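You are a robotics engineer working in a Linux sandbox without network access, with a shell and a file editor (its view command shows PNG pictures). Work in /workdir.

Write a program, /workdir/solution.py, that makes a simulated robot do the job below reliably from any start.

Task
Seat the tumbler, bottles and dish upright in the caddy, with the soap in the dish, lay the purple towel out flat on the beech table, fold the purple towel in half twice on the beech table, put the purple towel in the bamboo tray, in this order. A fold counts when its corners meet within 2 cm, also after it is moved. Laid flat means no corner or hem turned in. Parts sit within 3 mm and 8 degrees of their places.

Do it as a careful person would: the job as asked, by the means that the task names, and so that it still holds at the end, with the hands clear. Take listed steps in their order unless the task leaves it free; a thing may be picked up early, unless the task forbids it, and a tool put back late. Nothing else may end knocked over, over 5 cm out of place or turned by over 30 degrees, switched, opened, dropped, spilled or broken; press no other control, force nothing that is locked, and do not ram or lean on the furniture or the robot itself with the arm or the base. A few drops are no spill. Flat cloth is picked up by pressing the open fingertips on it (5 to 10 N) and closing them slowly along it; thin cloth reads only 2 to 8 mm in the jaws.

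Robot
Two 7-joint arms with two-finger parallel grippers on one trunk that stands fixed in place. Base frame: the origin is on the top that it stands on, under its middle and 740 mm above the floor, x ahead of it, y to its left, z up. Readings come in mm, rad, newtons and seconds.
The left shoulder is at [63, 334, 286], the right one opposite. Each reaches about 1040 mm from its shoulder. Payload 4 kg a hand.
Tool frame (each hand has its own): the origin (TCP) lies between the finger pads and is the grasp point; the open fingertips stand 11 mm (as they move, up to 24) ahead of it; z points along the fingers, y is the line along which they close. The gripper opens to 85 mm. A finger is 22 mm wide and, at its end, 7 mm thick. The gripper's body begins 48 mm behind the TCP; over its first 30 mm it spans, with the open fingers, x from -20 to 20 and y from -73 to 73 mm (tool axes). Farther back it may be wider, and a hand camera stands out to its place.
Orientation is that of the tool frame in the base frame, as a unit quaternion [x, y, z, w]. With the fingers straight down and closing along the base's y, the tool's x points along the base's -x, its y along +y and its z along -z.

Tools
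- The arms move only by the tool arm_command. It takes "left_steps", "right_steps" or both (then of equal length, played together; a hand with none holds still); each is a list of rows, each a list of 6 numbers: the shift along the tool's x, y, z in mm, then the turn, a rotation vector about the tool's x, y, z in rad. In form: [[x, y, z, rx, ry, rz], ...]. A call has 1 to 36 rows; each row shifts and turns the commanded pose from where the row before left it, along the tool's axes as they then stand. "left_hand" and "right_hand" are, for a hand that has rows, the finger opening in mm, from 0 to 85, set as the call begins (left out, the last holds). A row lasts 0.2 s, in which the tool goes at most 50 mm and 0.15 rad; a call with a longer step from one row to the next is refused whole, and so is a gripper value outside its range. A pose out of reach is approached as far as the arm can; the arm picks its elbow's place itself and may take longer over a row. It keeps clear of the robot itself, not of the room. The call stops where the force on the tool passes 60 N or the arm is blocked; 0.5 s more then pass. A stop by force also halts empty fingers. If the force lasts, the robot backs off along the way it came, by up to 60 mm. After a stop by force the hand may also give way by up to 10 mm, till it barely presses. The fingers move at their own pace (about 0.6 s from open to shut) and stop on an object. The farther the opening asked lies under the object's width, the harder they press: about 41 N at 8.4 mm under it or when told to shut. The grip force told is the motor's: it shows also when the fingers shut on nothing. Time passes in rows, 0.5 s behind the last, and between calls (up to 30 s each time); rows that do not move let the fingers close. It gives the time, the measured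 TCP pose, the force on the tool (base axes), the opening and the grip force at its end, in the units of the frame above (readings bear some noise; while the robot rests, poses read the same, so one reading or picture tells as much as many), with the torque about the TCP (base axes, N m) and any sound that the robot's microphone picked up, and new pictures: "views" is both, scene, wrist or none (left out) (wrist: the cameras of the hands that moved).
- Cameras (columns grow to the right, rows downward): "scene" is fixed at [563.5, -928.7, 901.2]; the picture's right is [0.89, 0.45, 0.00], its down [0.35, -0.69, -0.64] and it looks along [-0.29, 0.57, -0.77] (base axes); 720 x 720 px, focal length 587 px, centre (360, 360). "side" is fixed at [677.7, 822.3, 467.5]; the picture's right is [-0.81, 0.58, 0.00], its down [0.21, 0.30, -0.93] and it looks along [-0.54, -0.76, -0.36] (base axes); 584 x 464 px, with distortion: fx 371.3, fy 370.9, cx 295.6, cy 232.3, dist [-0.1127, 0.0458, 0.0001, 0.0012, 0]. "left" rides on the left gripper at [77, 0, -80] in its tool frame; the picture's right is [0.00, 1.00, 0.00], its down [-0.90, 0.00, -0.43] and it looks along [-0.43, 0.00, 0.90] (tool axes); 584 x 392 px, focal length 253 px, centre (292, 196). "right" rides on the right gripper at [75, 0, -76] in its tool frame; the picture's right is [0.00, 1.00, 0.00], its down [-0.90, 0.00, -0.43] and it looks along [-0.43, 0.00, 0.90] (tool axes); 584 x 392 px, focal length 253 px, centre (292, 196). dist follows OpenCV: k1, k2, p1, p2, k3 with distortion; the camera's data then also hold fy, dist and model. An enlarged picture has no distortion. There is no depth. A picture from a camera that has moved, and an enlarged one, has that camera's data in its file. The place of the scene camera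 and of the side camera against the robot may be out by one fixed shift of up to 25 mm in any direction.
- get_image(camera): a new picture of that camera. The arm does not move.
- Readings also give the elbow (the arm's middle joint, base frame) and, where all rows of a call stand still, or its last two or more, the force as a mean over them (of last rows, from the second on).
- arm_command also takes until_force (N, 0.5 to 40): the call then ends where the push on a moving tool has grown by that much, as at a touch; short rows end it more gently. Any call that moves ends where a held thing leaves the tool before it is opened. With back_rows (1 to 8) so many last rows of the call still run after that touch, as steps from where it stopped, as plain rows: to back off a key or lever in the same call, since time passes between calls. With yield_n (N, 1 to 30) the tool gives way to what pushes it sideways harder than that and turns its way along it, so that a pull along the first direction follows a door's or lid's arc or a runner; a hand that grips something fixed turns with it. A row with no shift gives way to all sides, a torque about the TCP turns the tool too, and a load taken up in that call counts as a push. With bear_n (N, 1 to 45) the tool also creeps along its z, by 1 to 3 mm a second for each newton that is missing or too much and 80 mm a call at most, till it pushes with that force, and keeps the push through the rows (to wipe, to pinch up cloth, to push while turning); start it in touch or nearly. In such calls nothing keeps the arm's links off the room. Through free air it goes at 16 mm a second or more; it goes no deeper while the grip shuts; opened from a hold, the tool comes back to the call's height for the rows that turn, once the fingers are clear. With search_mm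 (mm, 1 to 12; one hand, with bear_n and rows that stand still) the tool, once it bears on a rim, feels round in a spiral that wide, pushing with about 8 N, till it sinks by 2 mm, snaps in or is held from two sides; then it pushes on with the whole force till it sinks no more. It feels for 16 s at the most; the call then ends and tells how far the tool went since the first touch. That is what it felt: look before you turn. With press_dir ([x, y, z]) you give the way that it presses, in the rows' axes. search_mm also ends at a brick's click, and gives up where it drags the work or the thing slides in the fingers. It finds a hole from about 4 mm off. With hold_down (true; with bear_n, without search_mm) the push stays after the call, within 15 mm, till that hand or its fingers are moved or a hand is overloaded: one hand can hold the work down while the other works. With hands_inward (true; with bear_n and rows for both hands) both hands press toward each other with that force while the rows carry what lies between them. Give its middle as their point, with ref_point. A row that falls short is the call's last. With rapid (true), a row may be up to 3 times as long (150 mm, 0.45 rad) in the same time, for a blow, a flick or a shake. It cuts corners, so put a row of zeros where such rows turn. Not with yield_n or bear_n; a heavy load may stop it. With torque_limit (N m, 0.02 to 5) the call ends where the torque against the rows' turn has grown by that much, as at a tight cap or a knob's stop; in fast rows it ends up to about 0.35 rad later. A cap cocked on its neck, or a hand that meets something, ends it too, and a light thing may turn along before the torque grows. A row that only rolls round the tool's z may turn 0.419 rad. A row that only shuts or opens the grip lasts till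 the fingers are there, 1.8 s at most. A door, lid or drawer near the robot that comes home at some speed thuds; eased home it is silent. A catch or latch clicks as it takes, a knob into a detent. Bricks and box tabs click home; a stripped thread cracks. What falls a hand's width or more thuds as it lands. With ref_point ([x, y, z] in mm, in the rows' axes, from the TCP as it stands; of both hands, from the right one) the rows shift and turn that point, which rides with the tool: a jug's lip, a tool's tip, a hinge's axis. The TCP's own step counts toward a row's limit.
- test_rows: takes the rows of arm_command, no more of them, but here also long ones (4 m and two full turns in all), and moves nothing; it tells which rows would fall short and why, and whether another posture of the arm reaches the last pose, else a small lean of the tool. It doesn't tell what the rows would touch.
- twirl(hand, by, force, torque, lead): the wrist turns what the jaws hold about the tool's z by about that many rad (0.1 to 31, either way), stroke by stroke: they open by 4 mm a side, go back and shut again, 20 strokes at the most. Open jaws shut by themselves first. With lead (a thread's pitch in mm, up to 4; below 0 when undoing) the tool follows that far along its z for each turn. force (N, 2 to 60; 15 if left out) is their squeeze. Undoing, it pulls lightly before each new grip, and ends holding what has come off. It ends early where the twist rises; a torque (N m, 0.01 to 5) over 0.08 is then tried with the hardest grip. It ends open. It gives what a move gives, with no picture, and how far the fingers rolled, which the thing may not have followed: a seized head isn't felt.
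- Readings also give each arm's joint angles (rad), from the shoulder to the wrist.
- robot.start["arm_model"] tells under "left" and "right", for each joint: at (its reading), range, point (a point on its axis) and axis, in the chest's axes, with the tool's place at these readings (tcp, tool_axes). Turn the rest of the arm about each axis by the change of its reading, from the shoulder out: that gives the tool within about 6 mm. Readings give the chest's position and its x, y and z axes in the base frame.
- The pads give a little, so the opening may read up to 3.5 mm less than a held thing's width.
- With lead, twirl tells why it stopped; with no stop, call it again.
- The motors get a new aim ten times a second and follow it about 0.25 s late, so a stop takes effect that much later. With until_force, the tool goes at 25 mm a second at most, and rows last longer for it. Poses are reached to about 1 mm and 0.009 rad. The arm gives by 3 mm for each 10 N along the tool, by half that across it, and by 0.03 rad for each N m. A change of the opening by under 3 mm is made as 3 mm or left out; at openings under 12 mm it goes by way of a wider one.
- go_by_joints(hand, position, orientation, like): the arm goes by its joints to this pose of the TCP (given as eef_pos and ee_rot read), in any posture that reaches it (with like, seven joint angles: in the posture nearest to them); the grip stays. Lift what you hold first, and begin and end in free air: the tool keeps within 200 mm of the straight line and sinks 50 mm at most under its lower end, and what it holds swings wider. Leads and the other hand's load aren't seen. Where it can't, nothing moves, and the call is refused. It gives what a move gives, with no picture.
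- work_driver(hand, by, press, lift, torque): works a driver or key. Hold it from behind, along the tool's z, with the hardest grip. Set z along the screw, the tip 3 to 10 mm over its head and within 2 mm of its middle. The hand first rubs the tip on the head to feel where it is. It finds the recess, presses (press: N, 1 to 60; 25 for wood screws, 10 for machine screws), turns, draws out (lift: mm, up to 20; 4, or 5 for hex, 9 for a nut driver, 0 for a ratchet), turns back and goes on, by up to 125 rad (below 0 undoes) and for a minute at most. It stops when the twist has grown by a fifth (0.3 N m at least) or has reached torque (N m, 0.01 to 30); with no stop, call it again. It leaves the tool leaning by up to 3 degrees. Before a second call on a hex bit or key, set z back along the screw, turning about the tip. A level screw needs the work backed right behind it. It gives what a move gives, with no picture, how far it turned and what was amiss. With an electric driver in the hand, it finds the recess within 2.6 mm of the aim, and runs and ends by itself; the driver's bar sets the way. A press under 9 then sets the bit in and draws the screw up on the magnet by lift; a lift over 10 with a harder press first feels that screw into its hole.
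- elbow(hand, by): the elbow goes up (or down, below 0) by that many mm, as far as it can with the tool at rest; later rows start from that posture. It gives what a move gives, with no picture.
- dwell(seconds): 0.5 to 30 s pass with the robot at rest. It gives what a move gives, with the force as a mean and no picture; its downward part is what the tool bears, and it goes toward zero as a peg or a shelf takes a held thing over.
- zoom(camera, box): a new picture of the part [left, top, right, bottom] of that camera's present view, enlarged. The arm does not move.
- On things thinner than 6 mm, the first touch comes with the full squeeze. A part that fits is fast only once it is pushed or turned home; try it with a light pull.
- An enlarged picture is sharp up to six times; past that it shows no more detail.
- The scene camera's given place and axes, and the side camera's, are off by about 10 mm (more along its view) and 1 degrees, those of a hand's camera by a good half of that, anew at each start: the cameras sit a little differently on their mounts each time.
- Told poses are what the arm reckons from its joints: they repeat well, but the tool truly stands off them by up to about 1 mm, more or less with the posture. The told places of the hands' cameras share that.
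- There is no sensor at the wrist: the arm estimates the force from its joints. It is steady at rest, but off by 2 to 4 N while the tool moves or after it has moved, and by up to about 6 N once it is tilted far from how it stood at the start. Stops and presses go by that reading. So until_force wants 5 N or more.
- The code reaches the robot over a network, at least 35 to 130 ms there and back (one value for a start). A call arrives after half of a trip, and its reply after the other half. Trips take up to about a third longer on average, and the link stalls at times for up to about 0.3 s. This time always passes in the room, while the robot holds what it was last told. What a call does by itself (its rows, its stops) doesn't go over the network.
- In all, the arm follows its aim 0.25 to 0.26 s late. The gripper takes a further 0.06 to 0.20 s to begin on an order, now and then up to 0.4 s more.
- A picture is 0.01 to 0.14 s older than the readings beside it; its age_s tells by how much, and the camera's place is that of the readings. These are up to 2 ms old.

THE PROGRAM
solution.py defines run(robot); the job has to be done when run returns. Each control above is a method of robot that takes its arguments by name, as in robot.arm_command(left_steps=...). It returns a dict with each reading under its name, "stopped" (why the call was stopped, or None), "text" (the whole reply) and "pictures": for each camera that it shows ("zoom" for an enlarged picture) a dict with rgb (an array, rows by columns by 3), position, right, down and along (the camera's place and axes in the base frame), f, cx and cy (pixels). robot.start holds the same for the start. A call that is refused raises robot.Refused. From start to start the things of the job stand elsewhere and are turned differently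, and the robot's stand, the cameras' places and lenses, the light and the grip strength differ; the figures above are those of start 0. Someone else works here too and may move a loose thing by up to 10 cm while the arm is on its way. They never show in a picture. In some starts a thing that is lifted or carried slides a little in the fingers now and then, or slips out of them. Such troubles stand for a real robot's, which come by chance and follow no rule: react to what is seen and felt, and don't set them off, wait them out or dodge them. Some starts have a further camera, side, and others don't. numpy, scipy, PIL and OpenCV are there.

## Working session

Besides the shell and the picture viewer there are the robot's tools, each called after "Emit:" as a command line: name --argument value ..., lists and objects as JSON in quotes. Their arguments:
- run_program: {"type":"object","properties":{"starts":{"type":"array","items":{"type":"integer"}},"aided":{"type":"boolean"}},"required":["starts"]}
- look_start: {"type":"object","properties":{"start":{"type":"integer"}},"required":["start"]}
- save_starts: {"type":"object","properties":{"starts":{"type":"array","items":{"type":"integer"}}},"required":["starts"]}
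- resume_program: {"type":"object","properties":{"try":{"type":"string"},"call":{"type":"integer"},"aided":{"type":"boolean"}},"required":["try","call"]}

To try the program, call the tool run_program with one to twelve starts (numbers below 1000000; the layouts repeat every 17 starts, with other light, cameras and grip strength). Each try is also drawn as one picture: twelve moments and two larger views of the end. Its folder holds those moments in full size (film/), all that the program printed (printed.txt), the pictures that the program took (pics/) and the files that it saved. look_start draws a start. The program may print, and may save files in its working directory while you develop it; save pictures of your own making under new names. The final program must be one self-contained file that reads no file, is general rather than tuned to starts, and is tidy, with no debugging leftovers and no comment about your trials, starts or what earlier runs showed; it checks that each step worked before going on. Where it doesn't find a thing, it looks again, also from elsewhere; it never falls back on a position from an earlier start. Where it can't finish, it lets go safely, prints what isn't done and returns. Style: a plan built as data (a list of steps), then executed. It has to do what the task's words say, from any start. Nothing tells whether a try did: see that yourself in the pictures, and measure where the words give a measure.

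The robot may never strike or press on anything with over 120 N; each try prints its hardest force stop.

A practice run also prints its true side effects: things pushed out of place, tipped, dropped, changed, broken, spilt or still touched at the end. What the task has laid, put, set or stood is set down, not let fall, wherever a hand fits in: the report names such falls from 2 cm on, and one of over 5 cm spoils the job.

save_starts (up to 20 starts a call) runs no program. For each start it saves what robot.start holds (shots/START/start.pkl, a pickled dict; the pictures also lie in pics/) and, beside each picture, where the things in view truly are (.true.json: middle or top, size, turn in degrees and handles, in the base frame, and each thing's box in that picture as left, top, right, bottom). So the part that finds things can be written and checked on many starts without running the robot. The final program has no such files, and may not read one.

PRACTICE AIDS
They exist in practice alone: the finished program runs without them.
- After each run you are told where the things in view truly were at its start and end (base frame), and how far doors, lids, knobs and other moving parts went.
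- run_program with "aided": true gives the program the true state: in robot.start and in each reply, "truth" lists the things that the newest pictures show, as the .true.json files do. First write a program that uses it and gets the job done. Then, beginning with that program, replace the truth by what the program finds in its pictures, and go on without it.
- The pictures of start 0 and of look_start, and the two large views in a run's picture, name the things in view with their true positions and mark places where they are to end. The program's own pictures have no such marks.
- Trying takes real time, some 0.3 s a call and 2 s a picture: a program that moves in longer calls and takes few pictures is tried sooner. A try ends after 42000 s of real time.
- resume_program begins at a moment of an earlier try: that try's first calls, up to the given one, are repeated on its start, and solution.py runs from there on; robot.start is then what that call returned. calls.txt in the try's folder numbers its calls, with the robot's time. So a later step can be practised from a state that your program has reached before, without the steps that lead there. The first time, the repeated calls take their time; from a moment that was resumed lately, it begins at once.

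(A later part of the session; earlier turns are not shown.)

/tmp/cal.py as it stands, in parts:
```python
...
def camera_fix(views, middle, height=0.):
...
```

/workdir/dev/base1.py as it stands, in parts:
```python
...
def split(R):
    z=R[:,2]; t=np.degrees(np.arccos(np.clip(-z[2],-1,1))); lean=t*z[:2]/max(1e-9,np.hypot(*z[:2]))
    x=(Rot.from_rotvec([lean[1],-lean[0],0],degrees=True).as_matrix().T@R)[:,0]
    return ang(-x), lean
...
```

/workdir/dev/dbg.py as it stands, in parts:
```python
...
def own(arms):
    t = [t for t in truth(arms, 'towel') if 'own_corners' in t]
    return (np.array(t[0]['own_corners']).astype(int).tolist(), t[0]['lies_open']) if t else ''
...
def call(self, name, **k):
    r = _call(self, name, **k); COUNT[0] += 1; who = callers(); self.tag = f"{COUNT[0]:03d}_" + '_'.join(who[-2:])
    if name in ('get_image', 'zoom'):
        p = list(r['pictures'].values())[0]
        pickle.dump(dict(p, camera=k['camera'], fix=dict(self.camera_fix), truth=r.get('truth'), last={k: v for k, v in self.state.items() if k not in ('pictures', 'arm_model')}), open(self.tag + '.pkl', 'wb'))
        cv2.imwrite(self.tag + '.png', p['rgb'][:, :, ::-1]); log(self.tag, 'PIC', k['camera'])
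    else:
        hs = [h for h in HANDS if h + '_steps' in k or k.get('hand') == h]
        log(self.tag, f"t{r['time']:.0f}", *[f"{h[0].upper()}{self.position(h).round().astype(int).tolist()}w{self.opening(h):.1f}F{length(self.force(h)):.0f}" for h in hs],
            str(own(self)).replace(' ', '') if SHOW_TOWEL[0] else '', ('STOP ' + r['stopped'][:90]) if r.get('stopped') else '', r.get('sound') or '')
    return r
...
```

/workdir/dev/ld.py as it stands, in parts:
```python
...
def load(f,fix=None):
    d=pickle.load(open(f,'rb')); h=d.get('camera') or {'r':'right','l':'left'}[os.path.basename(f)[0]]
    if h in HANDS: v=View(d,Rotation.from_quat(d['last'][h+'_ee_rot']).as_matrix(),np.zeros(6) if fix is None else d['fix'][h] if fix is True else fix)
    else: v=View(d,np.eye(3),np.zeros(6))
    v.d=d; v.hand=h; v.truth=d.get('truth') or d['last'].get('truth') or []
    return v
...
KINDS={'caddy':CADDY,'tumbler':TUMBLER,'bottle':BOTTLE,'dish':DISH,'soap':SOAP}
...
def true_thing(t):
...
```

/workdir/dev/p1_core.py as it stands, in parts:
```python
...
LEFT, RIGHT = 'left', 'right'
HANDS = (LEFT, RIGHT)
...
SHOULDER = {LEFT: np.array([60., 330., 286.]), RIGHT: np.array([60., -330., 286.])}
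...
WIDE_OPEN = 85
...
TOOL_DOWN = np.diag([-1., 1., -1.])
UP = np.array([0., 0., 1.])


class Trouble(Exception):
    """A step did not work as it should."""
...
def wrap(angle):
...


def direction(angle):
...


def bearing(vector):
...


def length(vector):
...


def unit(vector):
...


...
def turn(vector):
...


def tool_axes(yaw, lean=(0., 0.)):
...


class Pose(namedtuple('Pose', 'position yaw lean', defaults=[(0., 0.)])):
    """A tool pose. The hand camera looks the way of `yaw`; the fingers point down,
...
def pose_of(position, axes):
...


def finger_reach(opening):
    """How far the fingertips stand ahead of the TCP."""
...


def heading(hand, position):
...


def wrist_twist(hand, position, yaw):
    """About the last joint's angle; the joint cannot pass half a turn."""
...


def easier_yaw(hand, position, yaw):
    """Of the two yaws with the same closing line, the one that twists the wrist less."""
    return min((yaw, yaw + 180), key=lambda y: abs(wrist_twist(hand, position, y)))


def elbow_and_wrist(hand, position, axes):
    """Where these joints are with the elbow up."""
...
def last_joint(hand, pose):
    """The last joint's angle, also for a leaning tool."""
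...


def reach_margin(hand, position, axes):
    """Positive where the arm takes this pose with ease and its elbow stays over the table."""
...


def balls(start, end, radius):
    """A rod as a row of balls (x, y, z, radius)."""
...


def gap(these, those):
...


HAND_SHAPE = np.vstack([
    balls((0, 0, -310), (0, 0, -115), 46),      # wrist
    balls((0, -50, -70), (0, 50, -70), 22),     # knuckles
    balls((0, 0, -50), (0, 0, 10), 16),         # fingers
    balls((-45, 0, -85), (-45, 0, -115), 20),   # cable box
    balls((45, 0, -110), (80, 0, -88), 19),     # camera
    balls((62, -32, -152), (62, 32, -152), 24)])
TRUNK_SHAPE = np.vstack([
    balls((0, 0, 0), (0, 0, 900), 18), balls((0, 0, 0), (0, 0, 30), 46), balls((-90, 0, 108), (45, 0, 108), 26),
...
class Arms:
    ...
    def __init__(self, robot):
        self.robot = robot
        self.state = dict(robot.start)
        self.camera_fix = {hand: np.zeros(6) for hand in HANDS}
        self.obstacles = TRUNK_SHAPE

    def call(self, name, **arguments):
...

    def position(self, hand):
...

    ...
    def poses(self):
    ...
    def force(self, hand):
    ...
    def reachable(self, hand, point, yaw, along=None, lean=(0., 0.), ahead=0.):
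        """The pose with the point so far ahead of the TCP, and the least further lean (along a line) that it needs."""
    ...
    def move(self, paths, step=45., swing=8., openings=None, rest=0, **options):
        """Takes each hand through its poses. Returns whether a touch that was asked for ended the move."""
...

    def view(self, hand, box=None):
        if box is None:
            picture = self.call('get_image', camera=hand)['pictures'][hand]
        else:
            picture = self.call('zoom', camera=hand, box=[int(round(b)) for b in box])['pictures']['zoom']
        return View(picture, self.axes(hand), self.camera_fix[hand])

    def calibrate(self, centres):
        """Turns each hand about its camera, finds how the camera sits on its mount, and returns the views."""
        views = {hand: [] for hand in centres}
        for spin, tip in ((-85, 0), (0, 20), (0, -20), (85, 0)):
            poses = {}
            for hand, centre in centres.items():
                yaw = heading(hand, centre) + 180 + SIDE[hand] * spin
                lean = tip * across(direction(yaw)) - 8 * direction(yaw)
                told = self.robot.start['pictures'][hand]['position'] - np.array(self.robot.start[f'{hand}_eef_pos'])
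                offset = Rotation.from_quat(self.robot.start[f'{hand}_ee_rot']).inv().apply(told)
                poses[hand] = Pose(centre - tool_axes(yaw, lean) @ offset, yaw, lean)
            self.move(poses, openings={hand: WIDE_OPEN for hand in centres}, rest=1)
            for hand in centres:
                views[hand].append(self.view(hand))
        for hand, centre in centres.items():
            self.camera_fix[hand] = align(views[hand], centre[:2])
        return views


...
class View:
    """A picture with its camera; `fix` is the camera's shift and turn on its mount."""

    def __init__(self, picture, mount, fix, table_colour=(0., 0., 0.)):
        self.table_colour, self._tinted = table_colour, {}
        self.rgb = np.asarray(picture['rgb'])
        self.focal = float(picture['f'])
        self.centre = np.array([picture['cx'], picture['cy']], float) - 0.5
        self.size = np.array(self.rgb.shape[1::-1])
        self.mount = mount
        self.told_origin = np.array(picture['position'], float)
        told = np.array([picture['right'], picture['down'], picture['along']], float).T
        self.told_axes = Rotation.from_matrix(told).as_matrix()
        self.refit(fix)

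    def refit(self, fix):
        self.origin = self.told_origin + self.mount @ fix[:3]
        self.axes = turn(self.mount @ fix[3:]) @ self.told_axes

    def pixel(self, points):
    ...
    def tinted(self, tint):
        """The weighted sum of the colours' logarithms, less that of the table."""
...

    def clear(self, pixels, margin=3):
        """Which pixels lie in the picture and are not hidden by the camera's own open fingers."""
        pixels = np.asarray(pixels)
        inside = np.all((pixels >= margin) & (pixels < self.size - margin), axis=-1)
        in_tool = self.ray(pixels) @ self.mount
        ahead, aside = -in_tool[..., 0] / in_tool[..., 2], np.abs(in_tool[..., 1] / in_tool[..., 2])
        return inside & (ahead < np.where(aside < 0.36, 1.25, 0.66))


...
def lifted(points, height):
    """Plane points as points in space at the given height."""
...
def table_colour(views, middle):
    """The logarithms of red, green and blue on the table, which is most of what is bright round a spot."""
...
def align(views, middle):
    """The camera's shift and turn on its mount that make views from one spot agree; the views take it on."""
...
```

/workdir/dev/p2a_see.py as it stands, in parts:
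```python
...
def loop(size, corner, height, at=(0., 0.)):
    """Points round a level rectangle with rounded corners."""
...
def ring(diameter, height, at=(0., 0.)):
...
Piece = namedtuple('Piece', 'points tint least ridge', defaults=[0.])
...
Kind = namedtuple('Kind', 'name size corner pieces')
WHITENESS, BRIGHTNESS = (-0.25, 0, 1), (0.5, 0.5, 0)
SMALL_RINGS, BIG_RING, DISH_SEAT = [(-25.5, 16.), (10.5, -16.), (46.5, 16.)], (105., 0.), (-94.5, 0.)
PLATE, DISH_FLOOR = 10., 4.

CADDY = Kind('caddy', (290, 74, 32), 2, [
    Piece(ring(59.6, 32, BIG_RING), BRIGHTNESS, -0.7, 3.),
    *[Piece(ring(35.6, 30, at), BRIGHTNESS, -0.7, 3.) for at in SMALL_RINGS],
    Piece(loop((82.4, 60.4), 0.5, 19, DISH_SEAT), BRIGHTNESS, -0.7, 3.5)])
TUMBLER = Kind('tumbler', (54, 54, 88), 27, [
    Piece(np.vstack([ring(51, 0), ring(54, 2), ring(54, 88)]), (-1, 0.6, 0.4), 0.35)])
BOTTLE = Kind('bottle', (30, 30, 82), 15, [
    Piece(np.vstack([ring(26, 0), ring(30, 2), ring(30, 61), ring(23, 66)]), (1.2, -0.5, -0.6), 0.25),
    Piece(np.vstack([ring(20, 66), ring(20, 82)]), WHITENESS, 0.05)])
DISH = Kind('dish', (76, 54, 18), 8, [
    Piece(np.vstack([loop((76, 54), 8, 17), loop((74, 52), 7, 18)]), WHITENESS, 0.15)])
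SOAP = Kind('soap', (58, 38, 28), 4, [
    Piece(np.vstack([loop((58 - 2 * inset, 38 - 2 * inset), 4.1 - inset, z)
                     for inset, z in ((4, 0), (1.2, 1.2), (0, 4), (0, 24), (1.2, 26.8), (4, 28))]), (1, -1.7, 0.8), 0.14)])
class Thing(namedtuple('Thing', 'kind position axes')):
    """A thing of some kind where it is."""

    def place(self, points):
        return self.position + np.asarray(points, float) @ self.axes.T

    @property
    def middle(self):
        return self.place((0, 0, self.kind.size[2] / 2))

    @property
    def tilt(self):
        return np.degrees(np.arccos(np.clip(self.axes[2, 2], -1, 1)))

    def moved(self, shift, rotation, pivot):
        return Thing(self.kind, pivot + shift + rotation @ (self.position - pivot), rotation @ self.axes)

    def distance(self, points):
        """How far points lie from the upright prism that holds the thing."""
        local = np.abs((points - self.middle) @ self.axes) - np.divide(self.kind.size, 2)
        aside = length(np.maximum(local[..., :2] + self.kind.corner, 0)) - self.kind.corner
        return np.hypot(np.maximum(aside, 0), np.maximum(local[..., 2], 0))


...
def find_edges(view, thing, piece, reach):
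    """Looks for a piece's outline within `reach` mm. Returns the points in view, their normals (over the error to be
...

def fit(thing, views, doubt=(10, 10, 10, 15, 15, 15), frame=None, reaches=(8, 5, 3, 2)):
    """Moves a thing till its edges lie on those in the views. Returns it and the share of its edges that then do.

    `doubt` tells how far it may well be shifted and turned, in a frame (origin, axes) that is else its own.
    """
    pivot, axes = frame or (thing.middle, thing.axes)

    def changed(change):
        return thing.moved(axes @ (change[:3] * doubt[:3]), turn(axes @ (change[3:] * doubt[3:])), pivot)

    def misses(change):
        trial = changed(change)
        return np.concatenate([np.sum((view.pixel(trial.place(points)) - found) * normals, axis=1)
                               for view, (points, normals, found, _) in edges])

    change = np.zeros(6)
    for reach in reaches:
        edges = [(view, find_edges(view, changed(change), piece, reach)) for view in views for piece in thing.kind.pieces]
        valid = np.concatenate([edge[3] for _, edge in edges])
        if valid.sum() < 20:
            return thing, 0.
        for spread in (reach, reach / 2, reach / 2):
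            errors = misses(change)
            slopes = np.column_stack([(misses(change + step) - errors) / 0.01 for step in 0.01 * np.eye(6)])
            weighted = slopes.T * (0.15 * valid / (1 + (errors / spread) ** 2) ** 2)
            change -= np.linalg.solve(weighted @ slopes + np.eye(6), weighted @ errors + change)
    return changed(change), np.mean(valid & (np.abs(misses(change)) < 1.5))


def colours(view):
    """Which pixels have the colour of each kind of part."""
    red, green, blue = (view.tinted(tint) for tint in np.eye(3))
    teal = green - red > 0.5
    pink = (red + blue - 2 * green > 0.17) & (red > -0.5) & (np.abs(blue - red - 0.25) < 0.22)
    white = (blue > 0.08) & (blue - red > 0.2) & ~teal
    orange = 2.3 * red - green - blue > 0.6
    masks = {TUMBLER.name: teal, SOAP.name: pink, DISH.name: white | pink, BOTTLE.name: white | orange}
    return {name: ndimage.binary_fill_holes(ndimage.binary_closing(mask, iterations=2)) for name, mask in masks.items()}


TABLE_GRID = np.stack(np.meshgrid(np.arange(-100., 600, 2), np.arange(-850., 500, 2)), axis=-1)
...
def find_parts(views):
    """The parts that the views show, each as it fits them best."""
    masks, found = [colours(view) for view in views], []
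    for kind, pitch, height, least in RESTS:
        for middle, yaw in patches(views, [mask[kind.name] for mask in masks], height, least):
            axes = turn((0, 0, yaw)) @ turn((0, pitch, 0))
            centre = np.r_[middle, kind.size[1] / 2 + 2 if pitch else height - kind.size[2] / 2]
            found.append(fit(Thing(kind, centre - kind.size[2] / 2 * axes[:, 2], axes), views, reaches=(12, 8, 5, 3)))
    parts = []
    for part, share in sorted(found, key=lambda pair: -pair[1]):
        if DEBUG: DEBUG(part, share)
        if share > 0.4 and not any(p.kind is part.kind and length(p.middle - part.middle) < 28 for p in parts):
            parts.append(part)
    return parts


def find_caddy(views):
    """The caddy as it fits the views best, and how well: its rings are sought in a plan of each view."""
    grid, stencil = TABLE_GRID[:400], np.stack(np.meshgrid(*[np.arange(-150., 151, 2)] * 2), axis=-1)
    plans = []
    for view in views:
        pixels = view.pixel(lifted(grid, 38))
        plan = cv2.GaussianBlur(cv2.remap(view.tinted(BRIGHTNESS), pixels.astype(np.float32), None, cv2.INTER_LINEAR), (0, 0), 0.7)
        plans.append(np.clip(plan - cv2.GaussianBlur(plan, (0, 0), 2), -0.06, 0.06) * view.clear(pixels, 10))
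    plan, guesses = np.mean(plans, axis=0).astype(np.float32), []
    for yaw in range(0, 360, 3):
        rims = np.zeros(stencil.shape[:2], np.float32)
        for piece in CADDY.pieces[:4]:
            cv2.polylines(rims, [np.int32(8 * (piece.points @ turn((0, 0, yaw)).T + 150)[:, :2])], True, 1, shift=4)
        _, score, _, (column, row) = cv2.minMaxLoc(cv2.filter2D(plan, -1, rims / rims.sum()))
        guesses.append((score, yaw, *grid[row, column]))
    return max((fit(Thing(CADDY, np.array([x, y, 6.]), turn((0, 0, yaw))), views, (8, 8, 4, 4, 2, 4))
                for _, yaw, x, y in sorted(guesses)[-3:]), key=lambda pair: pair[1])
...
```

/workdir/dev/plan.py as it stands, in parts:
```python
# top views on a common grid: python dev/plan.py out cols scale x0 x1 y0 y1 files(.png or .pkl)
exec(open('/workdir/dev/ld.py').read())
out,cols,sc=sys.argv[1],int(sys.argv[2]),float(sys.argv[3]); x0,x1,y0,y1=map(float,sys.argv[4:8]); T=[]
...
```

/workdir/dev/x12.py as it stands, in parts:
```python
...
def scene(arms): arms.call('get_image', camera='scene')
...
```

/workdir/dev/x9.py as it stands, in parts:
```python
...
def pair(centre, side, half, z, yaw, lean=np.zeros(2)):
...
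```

```bash
cd /workdir
python - <<'E'
s=open('/workdir/dev/p1_core.py').read()
s=s.replace('''    def view(self, hand, box=None):
        if box is None:
            picture = self.call('get_image', camera=hand)['pictures'][hand]
        else:
            picture = self.call('zoom', camera=hand, box=[int(round(b)) for b in box])['pictures']['zoom']
        return View(picture, self.axes(hand), self.camera_fix[hand])
''','''    def view(self, hand, points=None):
        """A picture from a hand's camera, enlarged to the given points if there are any."""
        if points is None:
            picture = self.call('get_image', camera=hand)['pictures'][hand]
        else:
            lens = self.lenses[hand]
            pixels = np.clip(lens.pixel((points - self.position(hand)) @ self.axes(hand)), 0, lens.size)
            half = lens.size / 2 * np.clip(np.max((np.ptp(pixels, axis=0) + 16) / lens.size), 0.2, 1)
            middle = np.clip((pixels.min(axis=0) + pixels.max(axis=0)) / 2, half, lens.size - half)
            box = np.round(np.r_[middle - half, middle + half]).astype(int).tolist()
            picture = self.call('zoom', camera=hand, box=box)['pictures']['zoom']
        return View(picture, self.axes(hand), self.lenses[hand].fix, self.table_colour[hand])

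    def _lens(self, hand):
        """The first view of a hand's camera, put into the tool's frame."""
        picture, axes = dict(self.state['pictures'][hand]), self.axes(hand)
        picture['position'] = picture['position'] - self.position(hand)
        picture.update({key: np.dot(picture[key], axes) for key in ('position', 'right', 'down', 'along')})
        return View(picture, np.eye(3), np.zeros(6))
''')
s=s.replace('''        self.camera_fix = {hand: np.zeros(6) for hand in HANDS}
''','''        self.lenses = {hand: self._lens(hand) for hand in HANDS}
        self.table_colour = {hand: np.zeros(3) for hand in HANDS}
''')
s=s.replace('''                told = self.robot.start['pictures'][hand]['position'] - np.array(self.robot.start[f'{hand}_eef_pos'])
                offset = Rotation.from_quat(self.robot.start[f'{hand}_ee_rot']).inv().apply(told)
                poses[hand] = Pose(centre - tool_axes(yaw, lean) @ offset, yaw, lean)
''','''                poses[hand] = Pose(centre - tool_axes(yaw, lean) @ self.lenses[hand].origin, yaw, lean)
''')
s=s.replace('''            self.camera_fix[hand] = align(views[hand], centre[:2])
        return views
''','''            self.lenses[hand].refit(align(views[hand], centre[:2]))
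            self.table_colour[hand] += table_colour(views[hand], centre[:2])
        return views
''')
s=s.replace('''        self.origin = self.told_origin + self.mount @ fix[:3]
''','''        self.fix = fix
        self.origin = self.told_origin + self.mount @ fix[:3]
''')
s=s.replace('''        self.mount = mount
''','''        self.mount = mount
        self.hidden = np.zeros(self.rgb.shape[:2], np.uint8)
''')
s=s.replace('''    def clear(self, pixels, margin=3):
        """Which pixels lie in the picture and are not hidden by the camera's own open fingers."""
        pixels = np.asarray(pixels)
        inside = np.all((pixels >= margin) & (pixels < self.size - margin), axis=-1)
''','''    def hide(self, shapes):
        """Marks as hidden what lies behind some convex shapes, each given by its points."""
        for points in shapes:
            cv2.fillConvexPoly(self.hidden, cv2.convexHull(np.int32(np.clip(self.pixel(points), -9999, 9999))), 1)

    def clear(self, pixels, margin=3):
        """Which pixels lie in the picture and are not hidden, as by the camera's own open fingers."""
        column, row = np.moveaxis(np.clip(pixels, 0, self.size - 1).astype(int), -1, 0)
        inside = np.all((pixels >= margin) & (pixels < self.size - margin), axis=-1) & (self.hidden[row, column] == 0)
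''')
s=s.replace("def __init__(self, picture, mount, fix, table_colour=(0., 0., 0.)):\n        self.table_colour, self._tinted = table_colour, {}","def __init__(self, picture, mount, fix, table=(0., 0., 0.)):\n        self.table_colour, self._tinted = table, {}")
open('/workdir/dev/p1_core.py','w').write(s)

s=open('/workdir/dev/dbg.py').read()
s=s.replace("fix=dict(self.camera_fix)","fix={h: l.fix for h, l in self.lenses.items()}, colour=self.table_colour")
open('/workdir/dev/dbg.py','w').write(s)
s=open('/workdir/dev/ld.py').read()
s=s.replace("    v.d=d;","    if 'colour' in d and h in HANDS: v.table_colour=d['colour'][h]\n    v.d=d;")
open('/workdir/dev/ld.py','w').write(s)

s=open('/workdir/dev/p2a_see.py').read()
s=s.replace("(-25.5, 16.), (10.5, -16.), (46.5, 16.)], (105., 0.), (-94.5, 0.)","(-25.6, 16.), (10.4, -16.), (46.4, 16.)], (105.2, 0.), (-94.2, 0.)")
s=s.replace("PLATE, DISH_FLOOR = 10., 4.","PLATE, DISH_FLOOR = 12., 4.")
s=s.replace("ring(59.6, 32, BIG_RING)","ring(59.8, 30, BIG_RING)").replace("ring(35.6, 30, at)","ring(35.5, 32, at)").replace("loop((82.4, 60.4), 0.5, 19, DISH_SEAT)","loop((81.8, 59.9), 0.5, 22, DISH_SEAT)")
s=s.replace('''TUMBLER = Kind('tumbler', (54, 54, 88), 27, [
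    Piece(np.vstack([ring(51, 0), ring(54, 2), ring(54, 88)]), (-1, 0.6, 0.4), 0.35)])''','''TRAY = Kind('tray', (300, 200, 35), 2, [Piece(loop((294, 194), 3, 35), BRIGHTNESS, -0.7, 5.)])
TUMBLER = Kind('tumbler', (54, 54, 88), 27, [
    Piece(np.vstack([ring(51, 0), ring(54, 2), ring(54, 87)]), (-1, 0.6, 0.4), 0.2),
    Piece(np.vstack([ring(54, 87), ring(52, 88)]), (-1, 0.6, 0.6), 0.45)])''')
s=s.replace('''    @property
    def middle(self):''','''    @property
    def points(self):
        return self.place(np.vstack([piece.points for piece in self.kind.pieces]))

    @property
    def middle(self):''')
a=s.index("def fit(thing"); b=s.index("def colours(view)")
s=s[:a]+'''def fit(thing, views, doubt=(10, 10, 10, 10, 10, 15), frame=None, reaches=(8, 5, 3, 2)):
    """Moves a thing till its edges lie on those in the views. Returns it and the share of its edges that then do.

    `doubt` tells how far it may well be shifted and turned, in a frame (origin, axes) that is else its own.
    Six further doubts let the views' camera shift and turn on its mount as well.
    """
    (pivot, axes), fix = frame or (thing.middle, thing.axes), views[0].fix

    def changed(change):
        amounts = change * doubt
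        for view in views if len(doubt) > 6 else ():
            view.refit(fix + amounts[6:])
        return thing.moved(axes @ amounts[:3], turn(axes @ amounts[3:6]), pivot)

    def misses(change):
        trial = changed(change)
        return np.concatenate([np.sum((view.pixel(trial.place(points)) - found) * normals, axis=1)
                               for view, (points, normals, found, _) in edges])

    change, steps = np.zeros(len(doubt)), np.eye(len(doubt))
    for reach in reaches:
        edges = [(view, find_edges(view, changed(change), piece, reach)) for view in views for piece in thing.kind.pieces]
        valid = np.concatenate([edge[3] for _, edge in edges])
        if valid.sum() < 20:
            return changed(0 * change), 0.
        for spread in (reach, reach / 2, reach / 2):
            errors = misses(change)
            slopes = np.column_stack([(misses(change + 0.01 * step) - errors) / 0.01 for step in steps])
            weighted = slopes.T * (0.15 * valid / (1 + (errors / spread) ** 2) ** 2)
            change -= np.linalg.solve(weighted @ slopes + steps, weighted @ errors + change)
    return changed(change), np.mean(valid & (np.abs(misses(change)) < 2))


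'''+s[b:]
a=s.index("def find_caddy(views)")
s=s[:a]+'''def find_rims(kind, views):
    """The caddy or tray as it fits the views best, and how well: its bright rims are sought in a plan of the views."""
    plans = []
    for view in views:
        pixels = view.pixel(lifted(TABLE_GRID, kind.size[2] + 3))
        plan = cv2.remap(view.tinted(BRIGHTNESS), pixels.astype(np.float32), None, cv2.INTER_LINEAR)
        ridges = cv2.GaussianBlur(plan, (0, 0), 0.7) - cv2.GaussianBlur(plan, (0, 0), 2.2)
        plans.append(np.clip(ridges, -0.06, 0.06) * view.clear(pixels, 10))
    plan, guesses = np.mean(plans, axis=0).astype(np.float32), []
    for yaw in range(0, 360, 2):
        rims = np.zeros((181, 181), np.float32)
        for piece in kind.pieces[:4]:
            cv2.polylines(rims, [np.int32(8 * (piece.points @ turn((0, 0, yaw)).T + 180)[:, :2])], True, 1, shift=4)
        _, score, _, (column, row) = cv2.minMaxLoc(cv2.filter2D(plan, -1, rims / rims.sum()))
        guesses.append((score, yaw, *TABLE_GRID[row, column]))
    return max((fit(Thing(kind, np.array([x, y, 3.]), turn((0, 0, yaw))), views, (8, 8, 4, 4, 2, 4))
                for _, yaw, x, y in sorted(guesses)[-3:]), key=lambda pair: pair[1])
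DEBUG = None
'''
s=s.replace("if share > 0.4 and not any(p.kind is part.kind and length(p.middle - part.middle) < 28 for p in parts):","if share > 0.45 and not any(p.kind is part.kind and length(p.middle - part.middle) < 0.9 * part.kind.size[1] for p in parts):")
open('/workdir/dev/p2a_see.py','w').write(s)
E
cat > dev/p2_caddy.py <<'E'

# ---------------------------------------------------------------- filling the caddy

COUNTS = ((TUMBLER, 1), (BOTTLE, 3), (DISH, 1), (SOAP, 1))
GRIP_HEIGHT = {TUMBLER.name: 52., BOTTLE.name: 42., DISH.name: 8.5, SOAP.name: 14.}     # of the fingertips over the foot
SEAT_DEPTH = {TUMBLER.name: 18., BOTTLE.name: 20., DISH.name: 10., SOAP.name: 14.}
FINGER_ROOM, SQUEEZE, LOOK_HEIGHT = 16., 6., 215.
SURVEY_SPOTS = [[(250, -395), (450, -395), (450, -585), (250, -585)],
                [(120, -600), (330, -680), (520, -500), (330, -450), (250, -200), (450, -200)]]

# A way to move a part: the tool's poses where it takes it and where it sets it down, and how high it carries it.
Transfer = namedtuple('Transfer', 'cost part seat pick place height')


def fingers(opening):
    """Each finger as balls, in the tool's frame."""
    tip, half = finger_reach(opening), opening / 2
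    return [np.vstack([*[balls((x, side * (half + 5), tip - 5), (x, side * (half + 8), -15), 5.5) for x in (-5.5, 5.5)],
                       balls((0, side * (half + 15), -20), (0, side * (32 + half / 2), -55), 14)]) for side in (-1, 1)]


def is_round(kind):
    return kind.size[0] == kind.size[1]


def grip_on(part, spin, pitch):
    """The tool's pose for holding a part across its width, spun about the part's axis and pitched away from it."""
    axes, width = turn((0, 0, spin)) @ turn((0, pitch, 0)) @ TOOL_DOWN, part.kind.size[1]
    if part.tilt > 50:
        tip = 0.62 * part.kind.size[2] * UP + (12 - 11 * abs(axes[2, 2])) * axes[:, 2]
    else:
        tip = (GRIP_HEIGHT[part.kind.name] + 11 * abs(axes[2, 0])) * UP + 8 * is_round(part.kind) * axes[:, 2] * (1, 1, 0)
    return tip - finger_reach(width) * axes[:, 2], axes


def tool_at(thing, grip):
    return pose_of(thing.place(grip[0]), thing.axes @ grip[1])


def held_by(pose, part, first):
    """Where a part is that the tool took in its first pose and has brought to this one."""
    return part.moved(pose.position - first.position, pose.axes @ first.axes.T, first.position)


def offset(pose, shift):
    return pose._replace(position=pose.position + shift)


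def way_out(part):
    return UP if part.tilt > 50 else part.axes[:, 2]


def misfit(part, seat):
    """The turn that sets a part as its seat wants it."""
    upright = Rotation.align_vectors([seat.axes[:, 2]], [part.axes[:, 2]])[0].as_matrix()
    twist = 0 if is_round(part.kind) else wrap(2 * bearing(upright @ part.axes[:, 0] @ seat.axes)) / 2
    return turn(-twist * seat.axes[:, 2]) @ upright


def sits_in(part, seat):
    error = (part.middle - seat.middle) @ seat.axes
    angle = np.degrees(Rotation.from_matrix(misfit(part, seat)).magnitude())
    return part.kind is seat.kind and length(error[:2]) < 2.6 and abs(error[2]) < 4 and angle < 7


class CaddyWork:
    """Finds the caddy and its parts with the right hand's camera, and seats the parts with that hand."""

    def __init__(self, arms):
        self.arms, self.caddy, self.parts, self.way_back = arms, None, [], None

    # ---- looking

    def look_at(self, points, heights=(LOOK_HEIGHT, LOOK_HEIGHT), spins=(0, 0)):
        """Enlarged views of some points from either side."""
        arms, middle, views = self.arms, points.mean(axis=0)[:2], []
        facing = heading(RIGHT, middle)
        aside = 125 * direction(facing + 90) * np.sign((arms.position(RIGHT)[:2] - middle) @ direction(facing + 90))
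        for side, height, spin in zip((1, -1), heights, spins):
            spot = middle + side * aside + max(0, 200 - length(middle - SHOULDER[RIGHT][:2])) * direction(facing)
            self.go(arms.reachable(RIGHT, (*spot, height), facing + 180 + spin))
            views.append(arms.view(RIGHT, points))
        return views

    def go(self, pose, opening=None):
        """Moves the hand to a pose, over all that stands on the table."""
        here = self.arms.pose(RIGHT)
        path = [offset(p, (LOOK_HEIGHT - 15 - p.position[2]) * UP) for p in (here, pose) if p.position[2] < LOOK_HEIGHT - 30]
        if opening is None and not self.way_back:
            opening = WIDE_OPEN
        self.arms.move({RIGHT: path + [pose]}, rest=1, openings={RIGHT: opening} if opening else None)

    def wide_views(self, spots):
        views = []
        for spot in sorted([spots, spots[::-1]], key=lambda s: length(s[0] - self.arms.position(RIGHT)[:2]))[0]:
            self.go(self.arms.reachable(RIGHT, (*spot, 340), 90))
            views.append(self.arms.view(RIGHT))
        return views

    def survey(self):
        """Finds the caddy and every part anew. Returns the views."""
        views, share = [], 0
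        for spots in SURVEY_SPOTS:
            views = self.wide_views(spots)
            if share < 0.6:
                self.parts = self.pick_out(find_parts(views), self.parts if share else [])
                self.caddy, share = max(find_rims(CADDY, views), (self.caddy, share), key=lambda pair: pair[1])
            else:
                self.parts = self.pick_out(find_parts(views), self.parts)
            if share > 0.3 and len(self.parts) == 6:
                break
        if share < 0.3:
            raise Trouble('the caddy was not found')
        return views

    @staticmethod
    def pick_out(found, known):
        parts = known + [p for p in found if not any(q.kind is p.kind and length(p.middle - q.middle) < 28 for q in known)]
        return [part for kind, count in COUNTS for part in [p for p in parts if p.kind is kind][:count]]

    def measure_up(self):
        """Surveys the table, then refines the caddy's place and the camera's mount together from near and far."""
        views = self.survey()
        for middle, spins in ((-60, (0, 0)), (60, (-70, 70))):
            spot = self.caddy.place([(middle + x, y, 25) for x in (-85, 85) for y in (-37, 37)])
            views += self.look_at(spot, (165, 250), spins if self.caddy.axes[1, 0] > 9 else (0, 0))
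        for spin in (-80, 80):
            views.append(self.close_view(spin))
        for view in views:
            view.hide(part.points for part in self.parts)
        self.caddy, share = fit(self.caddy, views, (5, 5, 4, 4, 2, 2, 3, 3, 3, 0.4, 0.4, 0.3), reaches=(5, 3, 2, 2))
        if share < 0.4:
            raise Trouble('the caddy is not where it was seen')
        self.arms.lenses[RIGHT].refit(views[0].fix)

    def close_view(self, spin):
        spot = max((self.caddy.place((x, 0, 0))[:2] for x in (-60, 60)), key=lambda p: length(p - SHOULDER[RIGHT][:2]))
        yaw = heading(RIGHT, spot) + 180 + spin
        self.go(self.arms.reachable(RIGHT, (*(spot + 30 * direction(yaw)), 150), yaw))
        return self.arms.view(RIGHT, self.caddy.points)

    def refit_caddy(self, views, doubt):
        """Returns whether the views show the caddy near its known place."""
        for view in views:
            view.hide(part.points for part in self.parts)
        caddy, share = fit(self.caddy, views, doubt)
        NOTE('caddy', caddy, share)
        if share > 0.4:
            self.caddy = caddy
        return share > 0.4

    def refit_part(self, part, views):
        fitted, share = fit(part, views)
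        NOTE('part', fitted, share)
        if share < 0.4:
            raise Trouble(f'the {part.kind.name} is not where it was')
        self.parts = [fitted if p is part else p for p in self.parts]
        return fitted

    # ---- what goes where

    def seats(self):
        """Each part's place, as that part standing in it."""
        spots = [(TUMBLER, BIG_RING), *[(BOTTLE, at) for at in SMALL_RINGS], (DISH, DISH_SEAT)]
        seats = [Thing(kind, self.caddy.place((*at, PLATE)), self.caddy.axes) for kind, at in spots]
        dish = next((part for part in self.parts if sits_in(part, seats[-1])), seats[-1])
        slack = (dish.middle - seats[-1].middle) @ self.caddy.axes
        return seats + [Thing(SOAP, seats[-1].place((*slack[:2], DISH_FLOOR)), self.caddy.axes)]

    def seated(self, kind):
        return sum(sits_in(part, seat) for part, seat in product(self.parts, self.seats()) if part.kind is kind)

    def order(self):
        """The kinds in the order that lets a hand that has to lean away from its arm's base do so over empty seats."""
        nearness = [length(self.caddy.place((*at, 0))[:2] - SHOULDER[RIGHT][:2]) for at in (BIG_RING, DISH_SEAT)]
        bottles = [BOTTLE] * 3
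        return [TUMBLER, *bottles, DISH, SOAP] if nearness[0] < nearness[1] else [DISH, SOAP, *bottles, TUMBLER]

    # ---- planning

    def room(self, pose, opening, things, load=None):
        """How far the hand, and any load, stay off some things and the table in a pose; below zero if it cannot be had."""
        axes, (elbow, wrist) = pose.axes, elbow_and_wrist(RIGHT, pose.position, pose.axes)
        if (reach_margin(RIGHT, pose.position, axes) < -12 or unit(wrist - elbow) @ axes[:, 2] > 0.95
                or max(abs(last_joint(RIGHT, pose)), abs(wrist_twist(RIGHT, pose.position, pose.yaw))) > 160):
            return -1.
        shape = np.vstack([*fingers(opening), HAND_BODY])
        shape[:, :3] = pose.position + shape[:, :3] @ axes.T
        gaps = [gap(shape, self.arms.obstacles) - 5, np.min((shape[:, 2] - shape[:, 3])[-len(HAND_BODY):]) - 10]
        shape = np.vstack([shape, balls(wrist, elbow, 46)] + ([np.pad(load.points[::4], ((0, 0), (0, 1)))] if load else []))
        return min(gaps + [np.min(thing.distance(shape[:, :3]) - shape[:, 3]) for thing in things])

    def holds_for(self, thing, grips, things):
        """The tool poses, best first, in which the open hand can come down on a thing, each with its cost."""
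        found, opening = [], thing.kind.size[1] + FINGER_ROOM
        for grip in grips:
            pose, room = tool_at(thing, grip), 12.
            for rise in (0, 25, 60):
                if room > 0:
                    room = min(room, self.room(offset(pose, rise * way_out(thing)), opening, things))
            if room > 1.5:
                found.append((60 / room + abs(last_joint(RIGHT, pose)) / 20, pose))
        return sorted(found, key=lambda pair: pair[0])

    def carrying(self, transfer):
        """The tool's poses as it carries a part from where it was to over its seat."""
        part, seat, pick, place, height = transfer[1:]
        lowest = (part.points[:, 2].min() if is_round(part.kind) else part.position[2]), seat.position[2]
        ends = [offset(pose, (height - low) * way_out(thing))
                for pose, low, thing in zip((pick, place), lowest, (part, seat))]
        return between(RIGHT, *ends, 12)

    def plan(self, part, seats):
        """The best way to bring a part into one of the seats, or None."""
        others, transfers = [p for p in self.parts if p is not part], []
        others = [p for p in others if not (p.kind is DISH and part.kind is SOAP and p.distance(part.middle) < 10)]
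        near = others + ([self.caddy] if self.caddy.distance(part.position) > 6 else [])
        spins = range(0, 360, 15 if is_round(part.kind) else 180)
        pitches = [p * s for p in (range(45, 91, 9) if part.tilt > 50 else (0, 12, 22, 30, 38)) for s in (1, -1)]
        for pitch in dict.fromkeys(pitches):
            if transfers and min(transfers, key=lambda t: t.cost).cost < 10 + abs(pitch) / 3:
                break
            grips = [grip_on(part, spin, pitch) for spin in spins]
            picks = self.holds_for(part, grips[::12] if part.tilt > 50 else grips, near)
            for seat in seats if picks else ():
                places = self.holds_for(seat, grips, [p for p in others if p.kind is not DISH or part.kind is not SOAP])
                for (cost, pick), (more, place) in product(picks[:3], places[:3]):
                    transfers.append(Transfer(cost + more + abs(pitch) / 3, part, seat, pick, place, None))
        for transfer, height in product(sorted(transfers, key=lambda t: t.cost), (62, 90, 120, 170)):
            transfer = transfer._replace(height=height)
            if all(self.room(pose, part.kind.size[1], others + [self.caddy], held_by(pose, part, transfer.pick)) > 8
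                   for pose in self.carrying(transfer)[1:-1]):
                return transfer
        return None

    # ---- moving a part

    def seat_one(self, kind):
        """Puts a loose part of this kind into a free seat."""
        seats = [seat for seat in self.seats() if seat.kind is kind]
        loose = [p for p in self.parts if p.kind is kind and not any(sits_in(p, seat) for seat in seats)]
        if not loose:
            raise Trouble(f'no loose {kind.name} was found')
        for part in sorted(loose, key=lambda p: (self.caddy.distance(p.position) > 6, p.tilt < 50, -p.position[1])):
            part = self.refit_part(part, self.look_at(part.middle + 55 * CUBE))
            if any(sits_in(part, seat) for seat in seats):
                return
            free = [seat for seat in seats if not any(p is not part and p.kind is kind and seat.distance(p.middle) < 5
                                                      for p in self.parts)]
            transfer = self.plan(part, free)
            NOTE('plan', transfer)
            if transfer:
                return self.place(transfer, self.pick(transfer))
        raise Trouble(f'the hand finds no way to move the {kind.name}')

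    def pick(self, transfer):
        """Takes hold of the part if it is still there. Returns where it is in the tool's frame."""
        arms, part, pick = self.arms, transfer.part, transfer.pick
        width, out = part.kind.size[1], way_out(part)
        self.go(offset(pick, 55 * out), width + FINGER_ROOM)
        seen, share = fit(part, [self.hand_view(part.middle + 50 * CUBE)], (4, 4, 4, 2, 2, 3))
        NOTE('above', seen, share)
        if share < 0.35 or length(seen.middle - part.middle) > 5:
            raise Trouble(f'the {part.kind.name} has been moved')
        arms.move({RIGHT: [offset(pick, 12 * out), pick]}, step=5, until_force=9)
        if length(arms.position(RIGHT) - pick.position) > 7:
            raise Trouble(f'the fingers met something beside the {part.kind.name}')
        arms.grip({RIGHT: width - SQUEEZE})
        NOTE('grip', arms.opening(RIGHT), arms.state['right_grip_force'])
        self.parts = [p for p in self.parts if p is not part]
        self.way_back = arms.pose(RIGHT)
        self.check_grip(part.kind)
        return part.moved(-arms.position(RIGHT), arms.axes(RIGHT).T, arms.position(RIGHT))

    def check_grip(self, kind):
        if abs(self.arms.opening(RIGHT) - kind.size[1]) > 5 or self.arms.state['right_grip_force'] < 5:
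            raise Trouble(f'the {kind.name} is not in the jaws')

    def hand_view(self, points):
        arms = self.arms
        view = arms.view(RIGHT, points)
        view.hide(arms.position(RIGHT) + (finger[:, None, :3] + finger[:, None, 3:] * CUBE).reshape(-1, 3) @ arms.axes(RIGHT).T
                  for finger in fingers(arms.opening(RIGHT)))
        return view

    def in_hand(self, held, view):
        """The held part where a view shows it; it may have slid or swung between the pads."""
        tool = self.arms.position(RIGHT), self.arms.axes(RIGHT)
        held = held._replace(position=held.position - (0, held.middle[1], 0))
        best = None, 0.3
        for slide, swing in product((0, 8, 16), (0, -14, 14)):
            guess = held.moved(slide * UP, turn((0, swing, 0)), np.zeros(3)).moved(tool[0], tool[1], np.zeros(3))
            best = max(best, fit(guess, [view], (4, 0.5, 4, 1.5, 4, 3), tool), key=lambda pair: pair[1])
            if best[1] > 0.65:
                break
        NOTE('held', *best)
        if best[0] is None:
            raise Trouble(f'the {held.kind.name} is not seen in the jaws')
        return best[0]

    def place(self, transfer, held):
        arms, kind = self.arms, held.kind
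        index = int(np.argmin([length(seat.middle - transfer.seat.middle) + 99 * (seat.kind is not kind) for seat in self.seats()]))
        depth = SEAT_DEPTH[kind.name]
        hover = offset(transfer.place, (depth + 16) * way_out(transfer.seat))
        arms.move({RIGHT: self.carrying(transfer) + [hover]}, step=30, rest=1)
        for attempt in range(4):
            self.check_grip(kind)
            guess = held.moved(arms.position(RIGHT), arms.axes(RIGHT), np.zeros(3))
            view = self.hand_view(np.vstack([guess.middle + 45 * CUBE, self.seats()[index].position + 75 * CUBE * (1, 1, 0.3)]))
            part = self.in_hand(held, view)
            held = part.moved(-arms.position(RIGHT), arms.axes(RIGHT).T, arms.position(RIGHT))
            view.hide([part.points])
            if not self.refit_caddy([view], (4, 4, 1, 1, 0.5, 2)):
                raise Trouble('the caddy is not where it was')
            seat = self.seats()[index]
            rotation, up = misfit(part, seat), seat.axes[:, 2]
            goal = pose_of(seat.position + rotation @ (arms.position(RIGHT) - part.position), rotation @ arms.axes(RIGHT))
            arms.move({RIGHT: [offset(goal, (depth + rise) * up) for rise in (14, 4)]}, step=10, swing=4, rest=1)
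            arms.move({RIGHT: [offset(goal, rise * up) for rise in (depth + 2, 0)]}, step=2, until_force=7)
            short = (arms.position(RIGHT) - goal.position) @ up
            NOTE('short', short, arms.force(RIGHT))
            if short < 0.4 * depth:
                break
            arms.move({RIGHT: offset(goal, (depth + 16) * up)}, step=15, rest=1)
        else:
            raise Trouble(f'the {kind.name} does not go into its seat')
        self.let_go(kind.size[1] + FINGER_ROOM - 4, up)
        self.parts.append(seat)
        views = self.look_at(seat.position + 80 * CUBE * (1, 1, 0.5) + 40 * UP)
        self.refit_part(seat, views)
        self.refit_caddy(views, (4, 4, 2, 3, 1, 2))

    def let_go(self, opening, up=UP):
        arms = self.arms
        arms.grip({RIGHT: opening})
        self.way_back = None
        arms.move({RIGHT: [offset(arms.pose(RIGHT), rise * up) for rise in (20, 60)]}, step=20)

    def recover(self):
        """Puts anything in the jaws back where it was taken, and surveys the table again."""
        arms, back = self.arms, self.way_back
        if back and arms.state['right_grip_force'] > 5:
            if length(arms.position(RIGHT) - back.position) > 10:
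                self.go(offset(back, 35 * UP))
                arms.move({RIGHT: back}, step=3, until_force=7)
        if back:
            self.let_go(min(arms.opening(RIGHT) + FINGER_ROOM + SQUEEZE, WIDE_OPEN))
        arms.move({RIGHT: offset(arms.pose(RIGHT), max(0, 160 - arms.position(RIGHT)[2]) * UP)})
        self.survey()


def NOTE(*a): pass
E
python - <<'E'
s=open('/workdir/dev/p1_core.py').read()
s=s.replace('''HAND_SHAPE = np.vstack([
    balls((0, 0, -310), (0, 0, -115), 46),      # wrist
    balls((0, -50, -70), (0, 50, -70), 22),     # knuckles
    balls((0, 0, -50), (0, 0, 10), 16),         # fingers
''','''HAND_BODY = np.vstack([
    balls((0, 0, -310), (0, 0, -115), 46),      # wrist
    balls((0, -50, -70), (0, 50, -70), 22),     # knuckles
''')
s=s.replace('''TRUNK_SHAPE = np.vstack([''','''HAND_SHAPE = np.vstack([HAND_BODY, balls((0, 0, -50), (0, 0, 10), 16)])
TRUNK_SHAPE = np.vstack([''')
s=s.replace('''UP = np.array([0., 0., 1.])
''','''UP = np.array([0., 0., 1.])
CUBE = np.array(list(product((-1., 1.), repeat=3)))
''')
s=s.replace('''def easier_yaw(''','''def between(hand, first, last, count):
    """Evenly spaced poses from one to another, with the wrist turning the way that it can."""
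    ends = [[*p.position, heading(hand, p.position) + 180 + wrist_twist(hand, p.position, p.yaw), *p.lean] for p in (first, last)]
    return [Pose(q[:3], q[3], q[4:]) for q in np.linspace(*ends, count)]


def easier_yaw(''')
open('/workdir/dev/p1_core.py','w').write(s)
E
cat > /tmp/t1.py <<'E'
exec(open('/workdir/dev/ld.py').read())
import time,json
class A: obstacles=TRUNK_SHAPE
for k in range(17):
    T=[t for t in json.load(open(glob.glob(f'shots/{k}/pics/*scene.true.json')[0]))['things'] if t['name'].split()[-1] in KINDS]
    th=[true_thing(t) for t in T]; w=CaddyWork(A()); w.caddy=th[0]; w.parts=th[1:]
    for i,p in enumerate(w.parts):
        if p.tilt>50:   # cap direction: either
            if len(sys.argv)>1: R=turn((0,0,180))@p.axes; w.parts[i]=Thing(p.kind,p.middle-41*R[:,2],R)
    out=[]; t0=time.time()
    for kind in w.order():
        seats=[s for s in w.seats() if s.kind is kind and not any(sits_in(p,s) for p in w.parts)]
        loose=[p for p in w.parts if p.kind is kind and not any(sits_in(p,s) for s in w.seats())]
        for p in sorted(loose,key=lambda p:(p.tilt<50,-p.position[1])):
            tr=w.plan(p,seats)
            if tr: break
            out.append('skip')
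        if not tr: out.append(kind.name[:3].upper()+' NONE'); continue
        out.append(f"{kind.name[:3]}{'L'*int(p.tilt>50)} c{tr.cost:.0f} l{length(tr.pick.lean):.0f}/{length(tr.place.lean):.0f} h{tr.height}")
        w.parts=[q for q in w.parts if q is not p]+[tr.seat]
    print(k,' | '.join(out),round(time.time()-t0,1))
E
python /tmp/t1.py; python /tmp/t1.py flip | grep L
```

```text
0 dis c22 l30/30 h90 | soa c21 l30/30 h120 | botL c33 l45/45 h62 | bot c12 l0/0 h120 | bot c14 l12/12 h90 | tum c11 l0/0 h120 1.2
1 dis c18 l22/22 h90 | skip | SOA NONE | botL c32 l45/45 h120 | bot c10 l0/0 h62 | bot c13 l0/0 h62 | tum c10 l0/0 h62 0.9
2 tum c14 l12/12 h62 | bot c10 l0/0 h62 | bot c11 l0/0 h62 | bot c11 l0/0 h62 | dis c12 l0/0 h62 | soa c26 l38/38 h120 0.5
3 tum c14 l12/12 h62 | skip | bot c10 l0/0 h62 | skip | bot c12 l0/0 h62 | skip | BOT NONE | dis c15 l0/0 h62 | soa c13 l0/0 h62 0.9
4 tum c10 l0/0 h62 | bot c10 l0/0 h62 | bot c10 l0/0 h62 | bot c14 l0/0 h120 | dis c13 l0/0 h62 | soa c11 l0/0 h120 0.9
5 tum c18 l22/22 h62 | bot c10 l0/0 h62 | bot c14 l12/12 h90 | bot c16 l12/12 h62 | dis c14 l0/0 h62 | soa c13 l0/0 h62 1.4
6 tum c10 l0/0 h120 | botL c36 l36/54 h62 | bot c10 l0/0 h90 | bot c13 l0/0 h120 | dis c13 l0/0 h62 | soa c11 l0/0 h62 0.9
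7 tum c15 l12/12 h62 | botL c33 l45/45 h62 | bot c10 l0/0 h62 | bot c12 l0/0 h62 | dis c13 l0/0 h62 | soa c19 l0/0 h120 1.3
8 tum c14 l12/12 h120 | botL c36 l36/54 h90 | bot c10 l0/0 h62 | bot c16 l12/12 h62 | dis c13 l0/0 h62 | soa c11 l0/0 h62 1.3
9 tum c14 l12/12 h62 | botL c37 l36/54 h62 | skip | bot c10 l0/0 h62 | botL c47 l36/54 h62 | dis c15 l0/0 h62 | soa c20 l12/12 h120 0.8
10 dis c20 l22/22 h62 | soa c19 l22/22 h120 | skip | bot c10 l0/0 h62 | skip | bot c11 l0/0 h62 | skip | BOT NONE | tum c14 l12/12 h120 0.6
11 dis c18 l22/22 h90 | skip | SOA NONE | skip | skip | bot c10 l0/0 h62 | skip | skip | BOT NONE | skip | skip | BOT NONE | tum c11 l0/0 h62 0.6
12 tum c14 l12/12 h120 | skip | bot c10 l0/0 h62 | skip | bot c10 l0/0 h62 | skip | BOT NONE | dis c12 l0/0 h62 | soa c15 l12/12 h120 0.6
13 tum c10 l0/0 h120 | botL c33 l45/45 h62 | bot c10 l0/0 h62 | bot c12 l0/0 h120 | dis c13 l0/0 h62 | soa c11 l0/0 h120 0.9
14 dis c20 l22/22 h120 | soa c20 l22/22 h120 | bot c14 l12/12 h62 | bot c11 l0/0 h62 | bot c15 l12/12 h62 | tum c10 l0/0 h62 0.6
15 tum c14 l12/12 h120 | skip | bot c11 l0/0 h62 | skip | bot c10 l0/0 h62 | skip | BOT NONE | dis c13 l0/0 h120 | soa c11 l0/0 h62 0.6
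16 dis c17 l12/12 h62 | soa c16 l12/12 h62 | bot c10 l0/0 h62 | bot c10 l0/0 h62 | bot c14 l0/0 h62 | tum c10 l0/0 h120 0.6
0 dis c22 l30/30 h90 | soa c21 l30/30 h120 | botL c38 l27/63 h62 | bot c12 l0/0 h120 | bot c14 l12/12 h90 | tum c11 l0/0 h120 0.8
1 dis c18 l22/22 h90 | skip | SOA NONE | botL c32 l45/45 h90 | bot c10 l0/0 h62 | bot c13 l0/0 h62 | tum c10 l0/0 h62 0.7
6 tum c10 l0/0 h120 | botL c37 l36/54 h62 | bot c10 l0/0 h90 | bot c13 l0/0 h120 | dis c13 l0/0 h62 | soa c11 l0/0 h62 0.7
7 tum c15 l12/12 h62 | botL c32 l45/45 h62 | bot c10 l0/0 h62 | bot c12 l0/0 h62 | dis c13 l0/0 h62 | soa c19 l0/0 h120 0.9
8 tum c14 l12/12 h120 | botL c35 l36/54 h120 | bot c10 l0/0 h62 | bot c16 l12/12 h62 | dis c13 l0/0 h62 | soa c11 l0/0 h62 0.7
9 tum c14 l12/12 h62 | botL c32 l45/45 h62 | botL c39 l27/63 h62 | bot c12 l0/0 h62 | dis c15 l0/0 h62 | soa c20 l12/12 h120 0.8
13 tum c10 l0/0 h120 | botL c36 l36/54 h62 | bot c10 l0/0 h62 | bot c12 l0/0 h120 | dis c13 l0/0 h62 | soa c11 l0/0 h120 0.7
```

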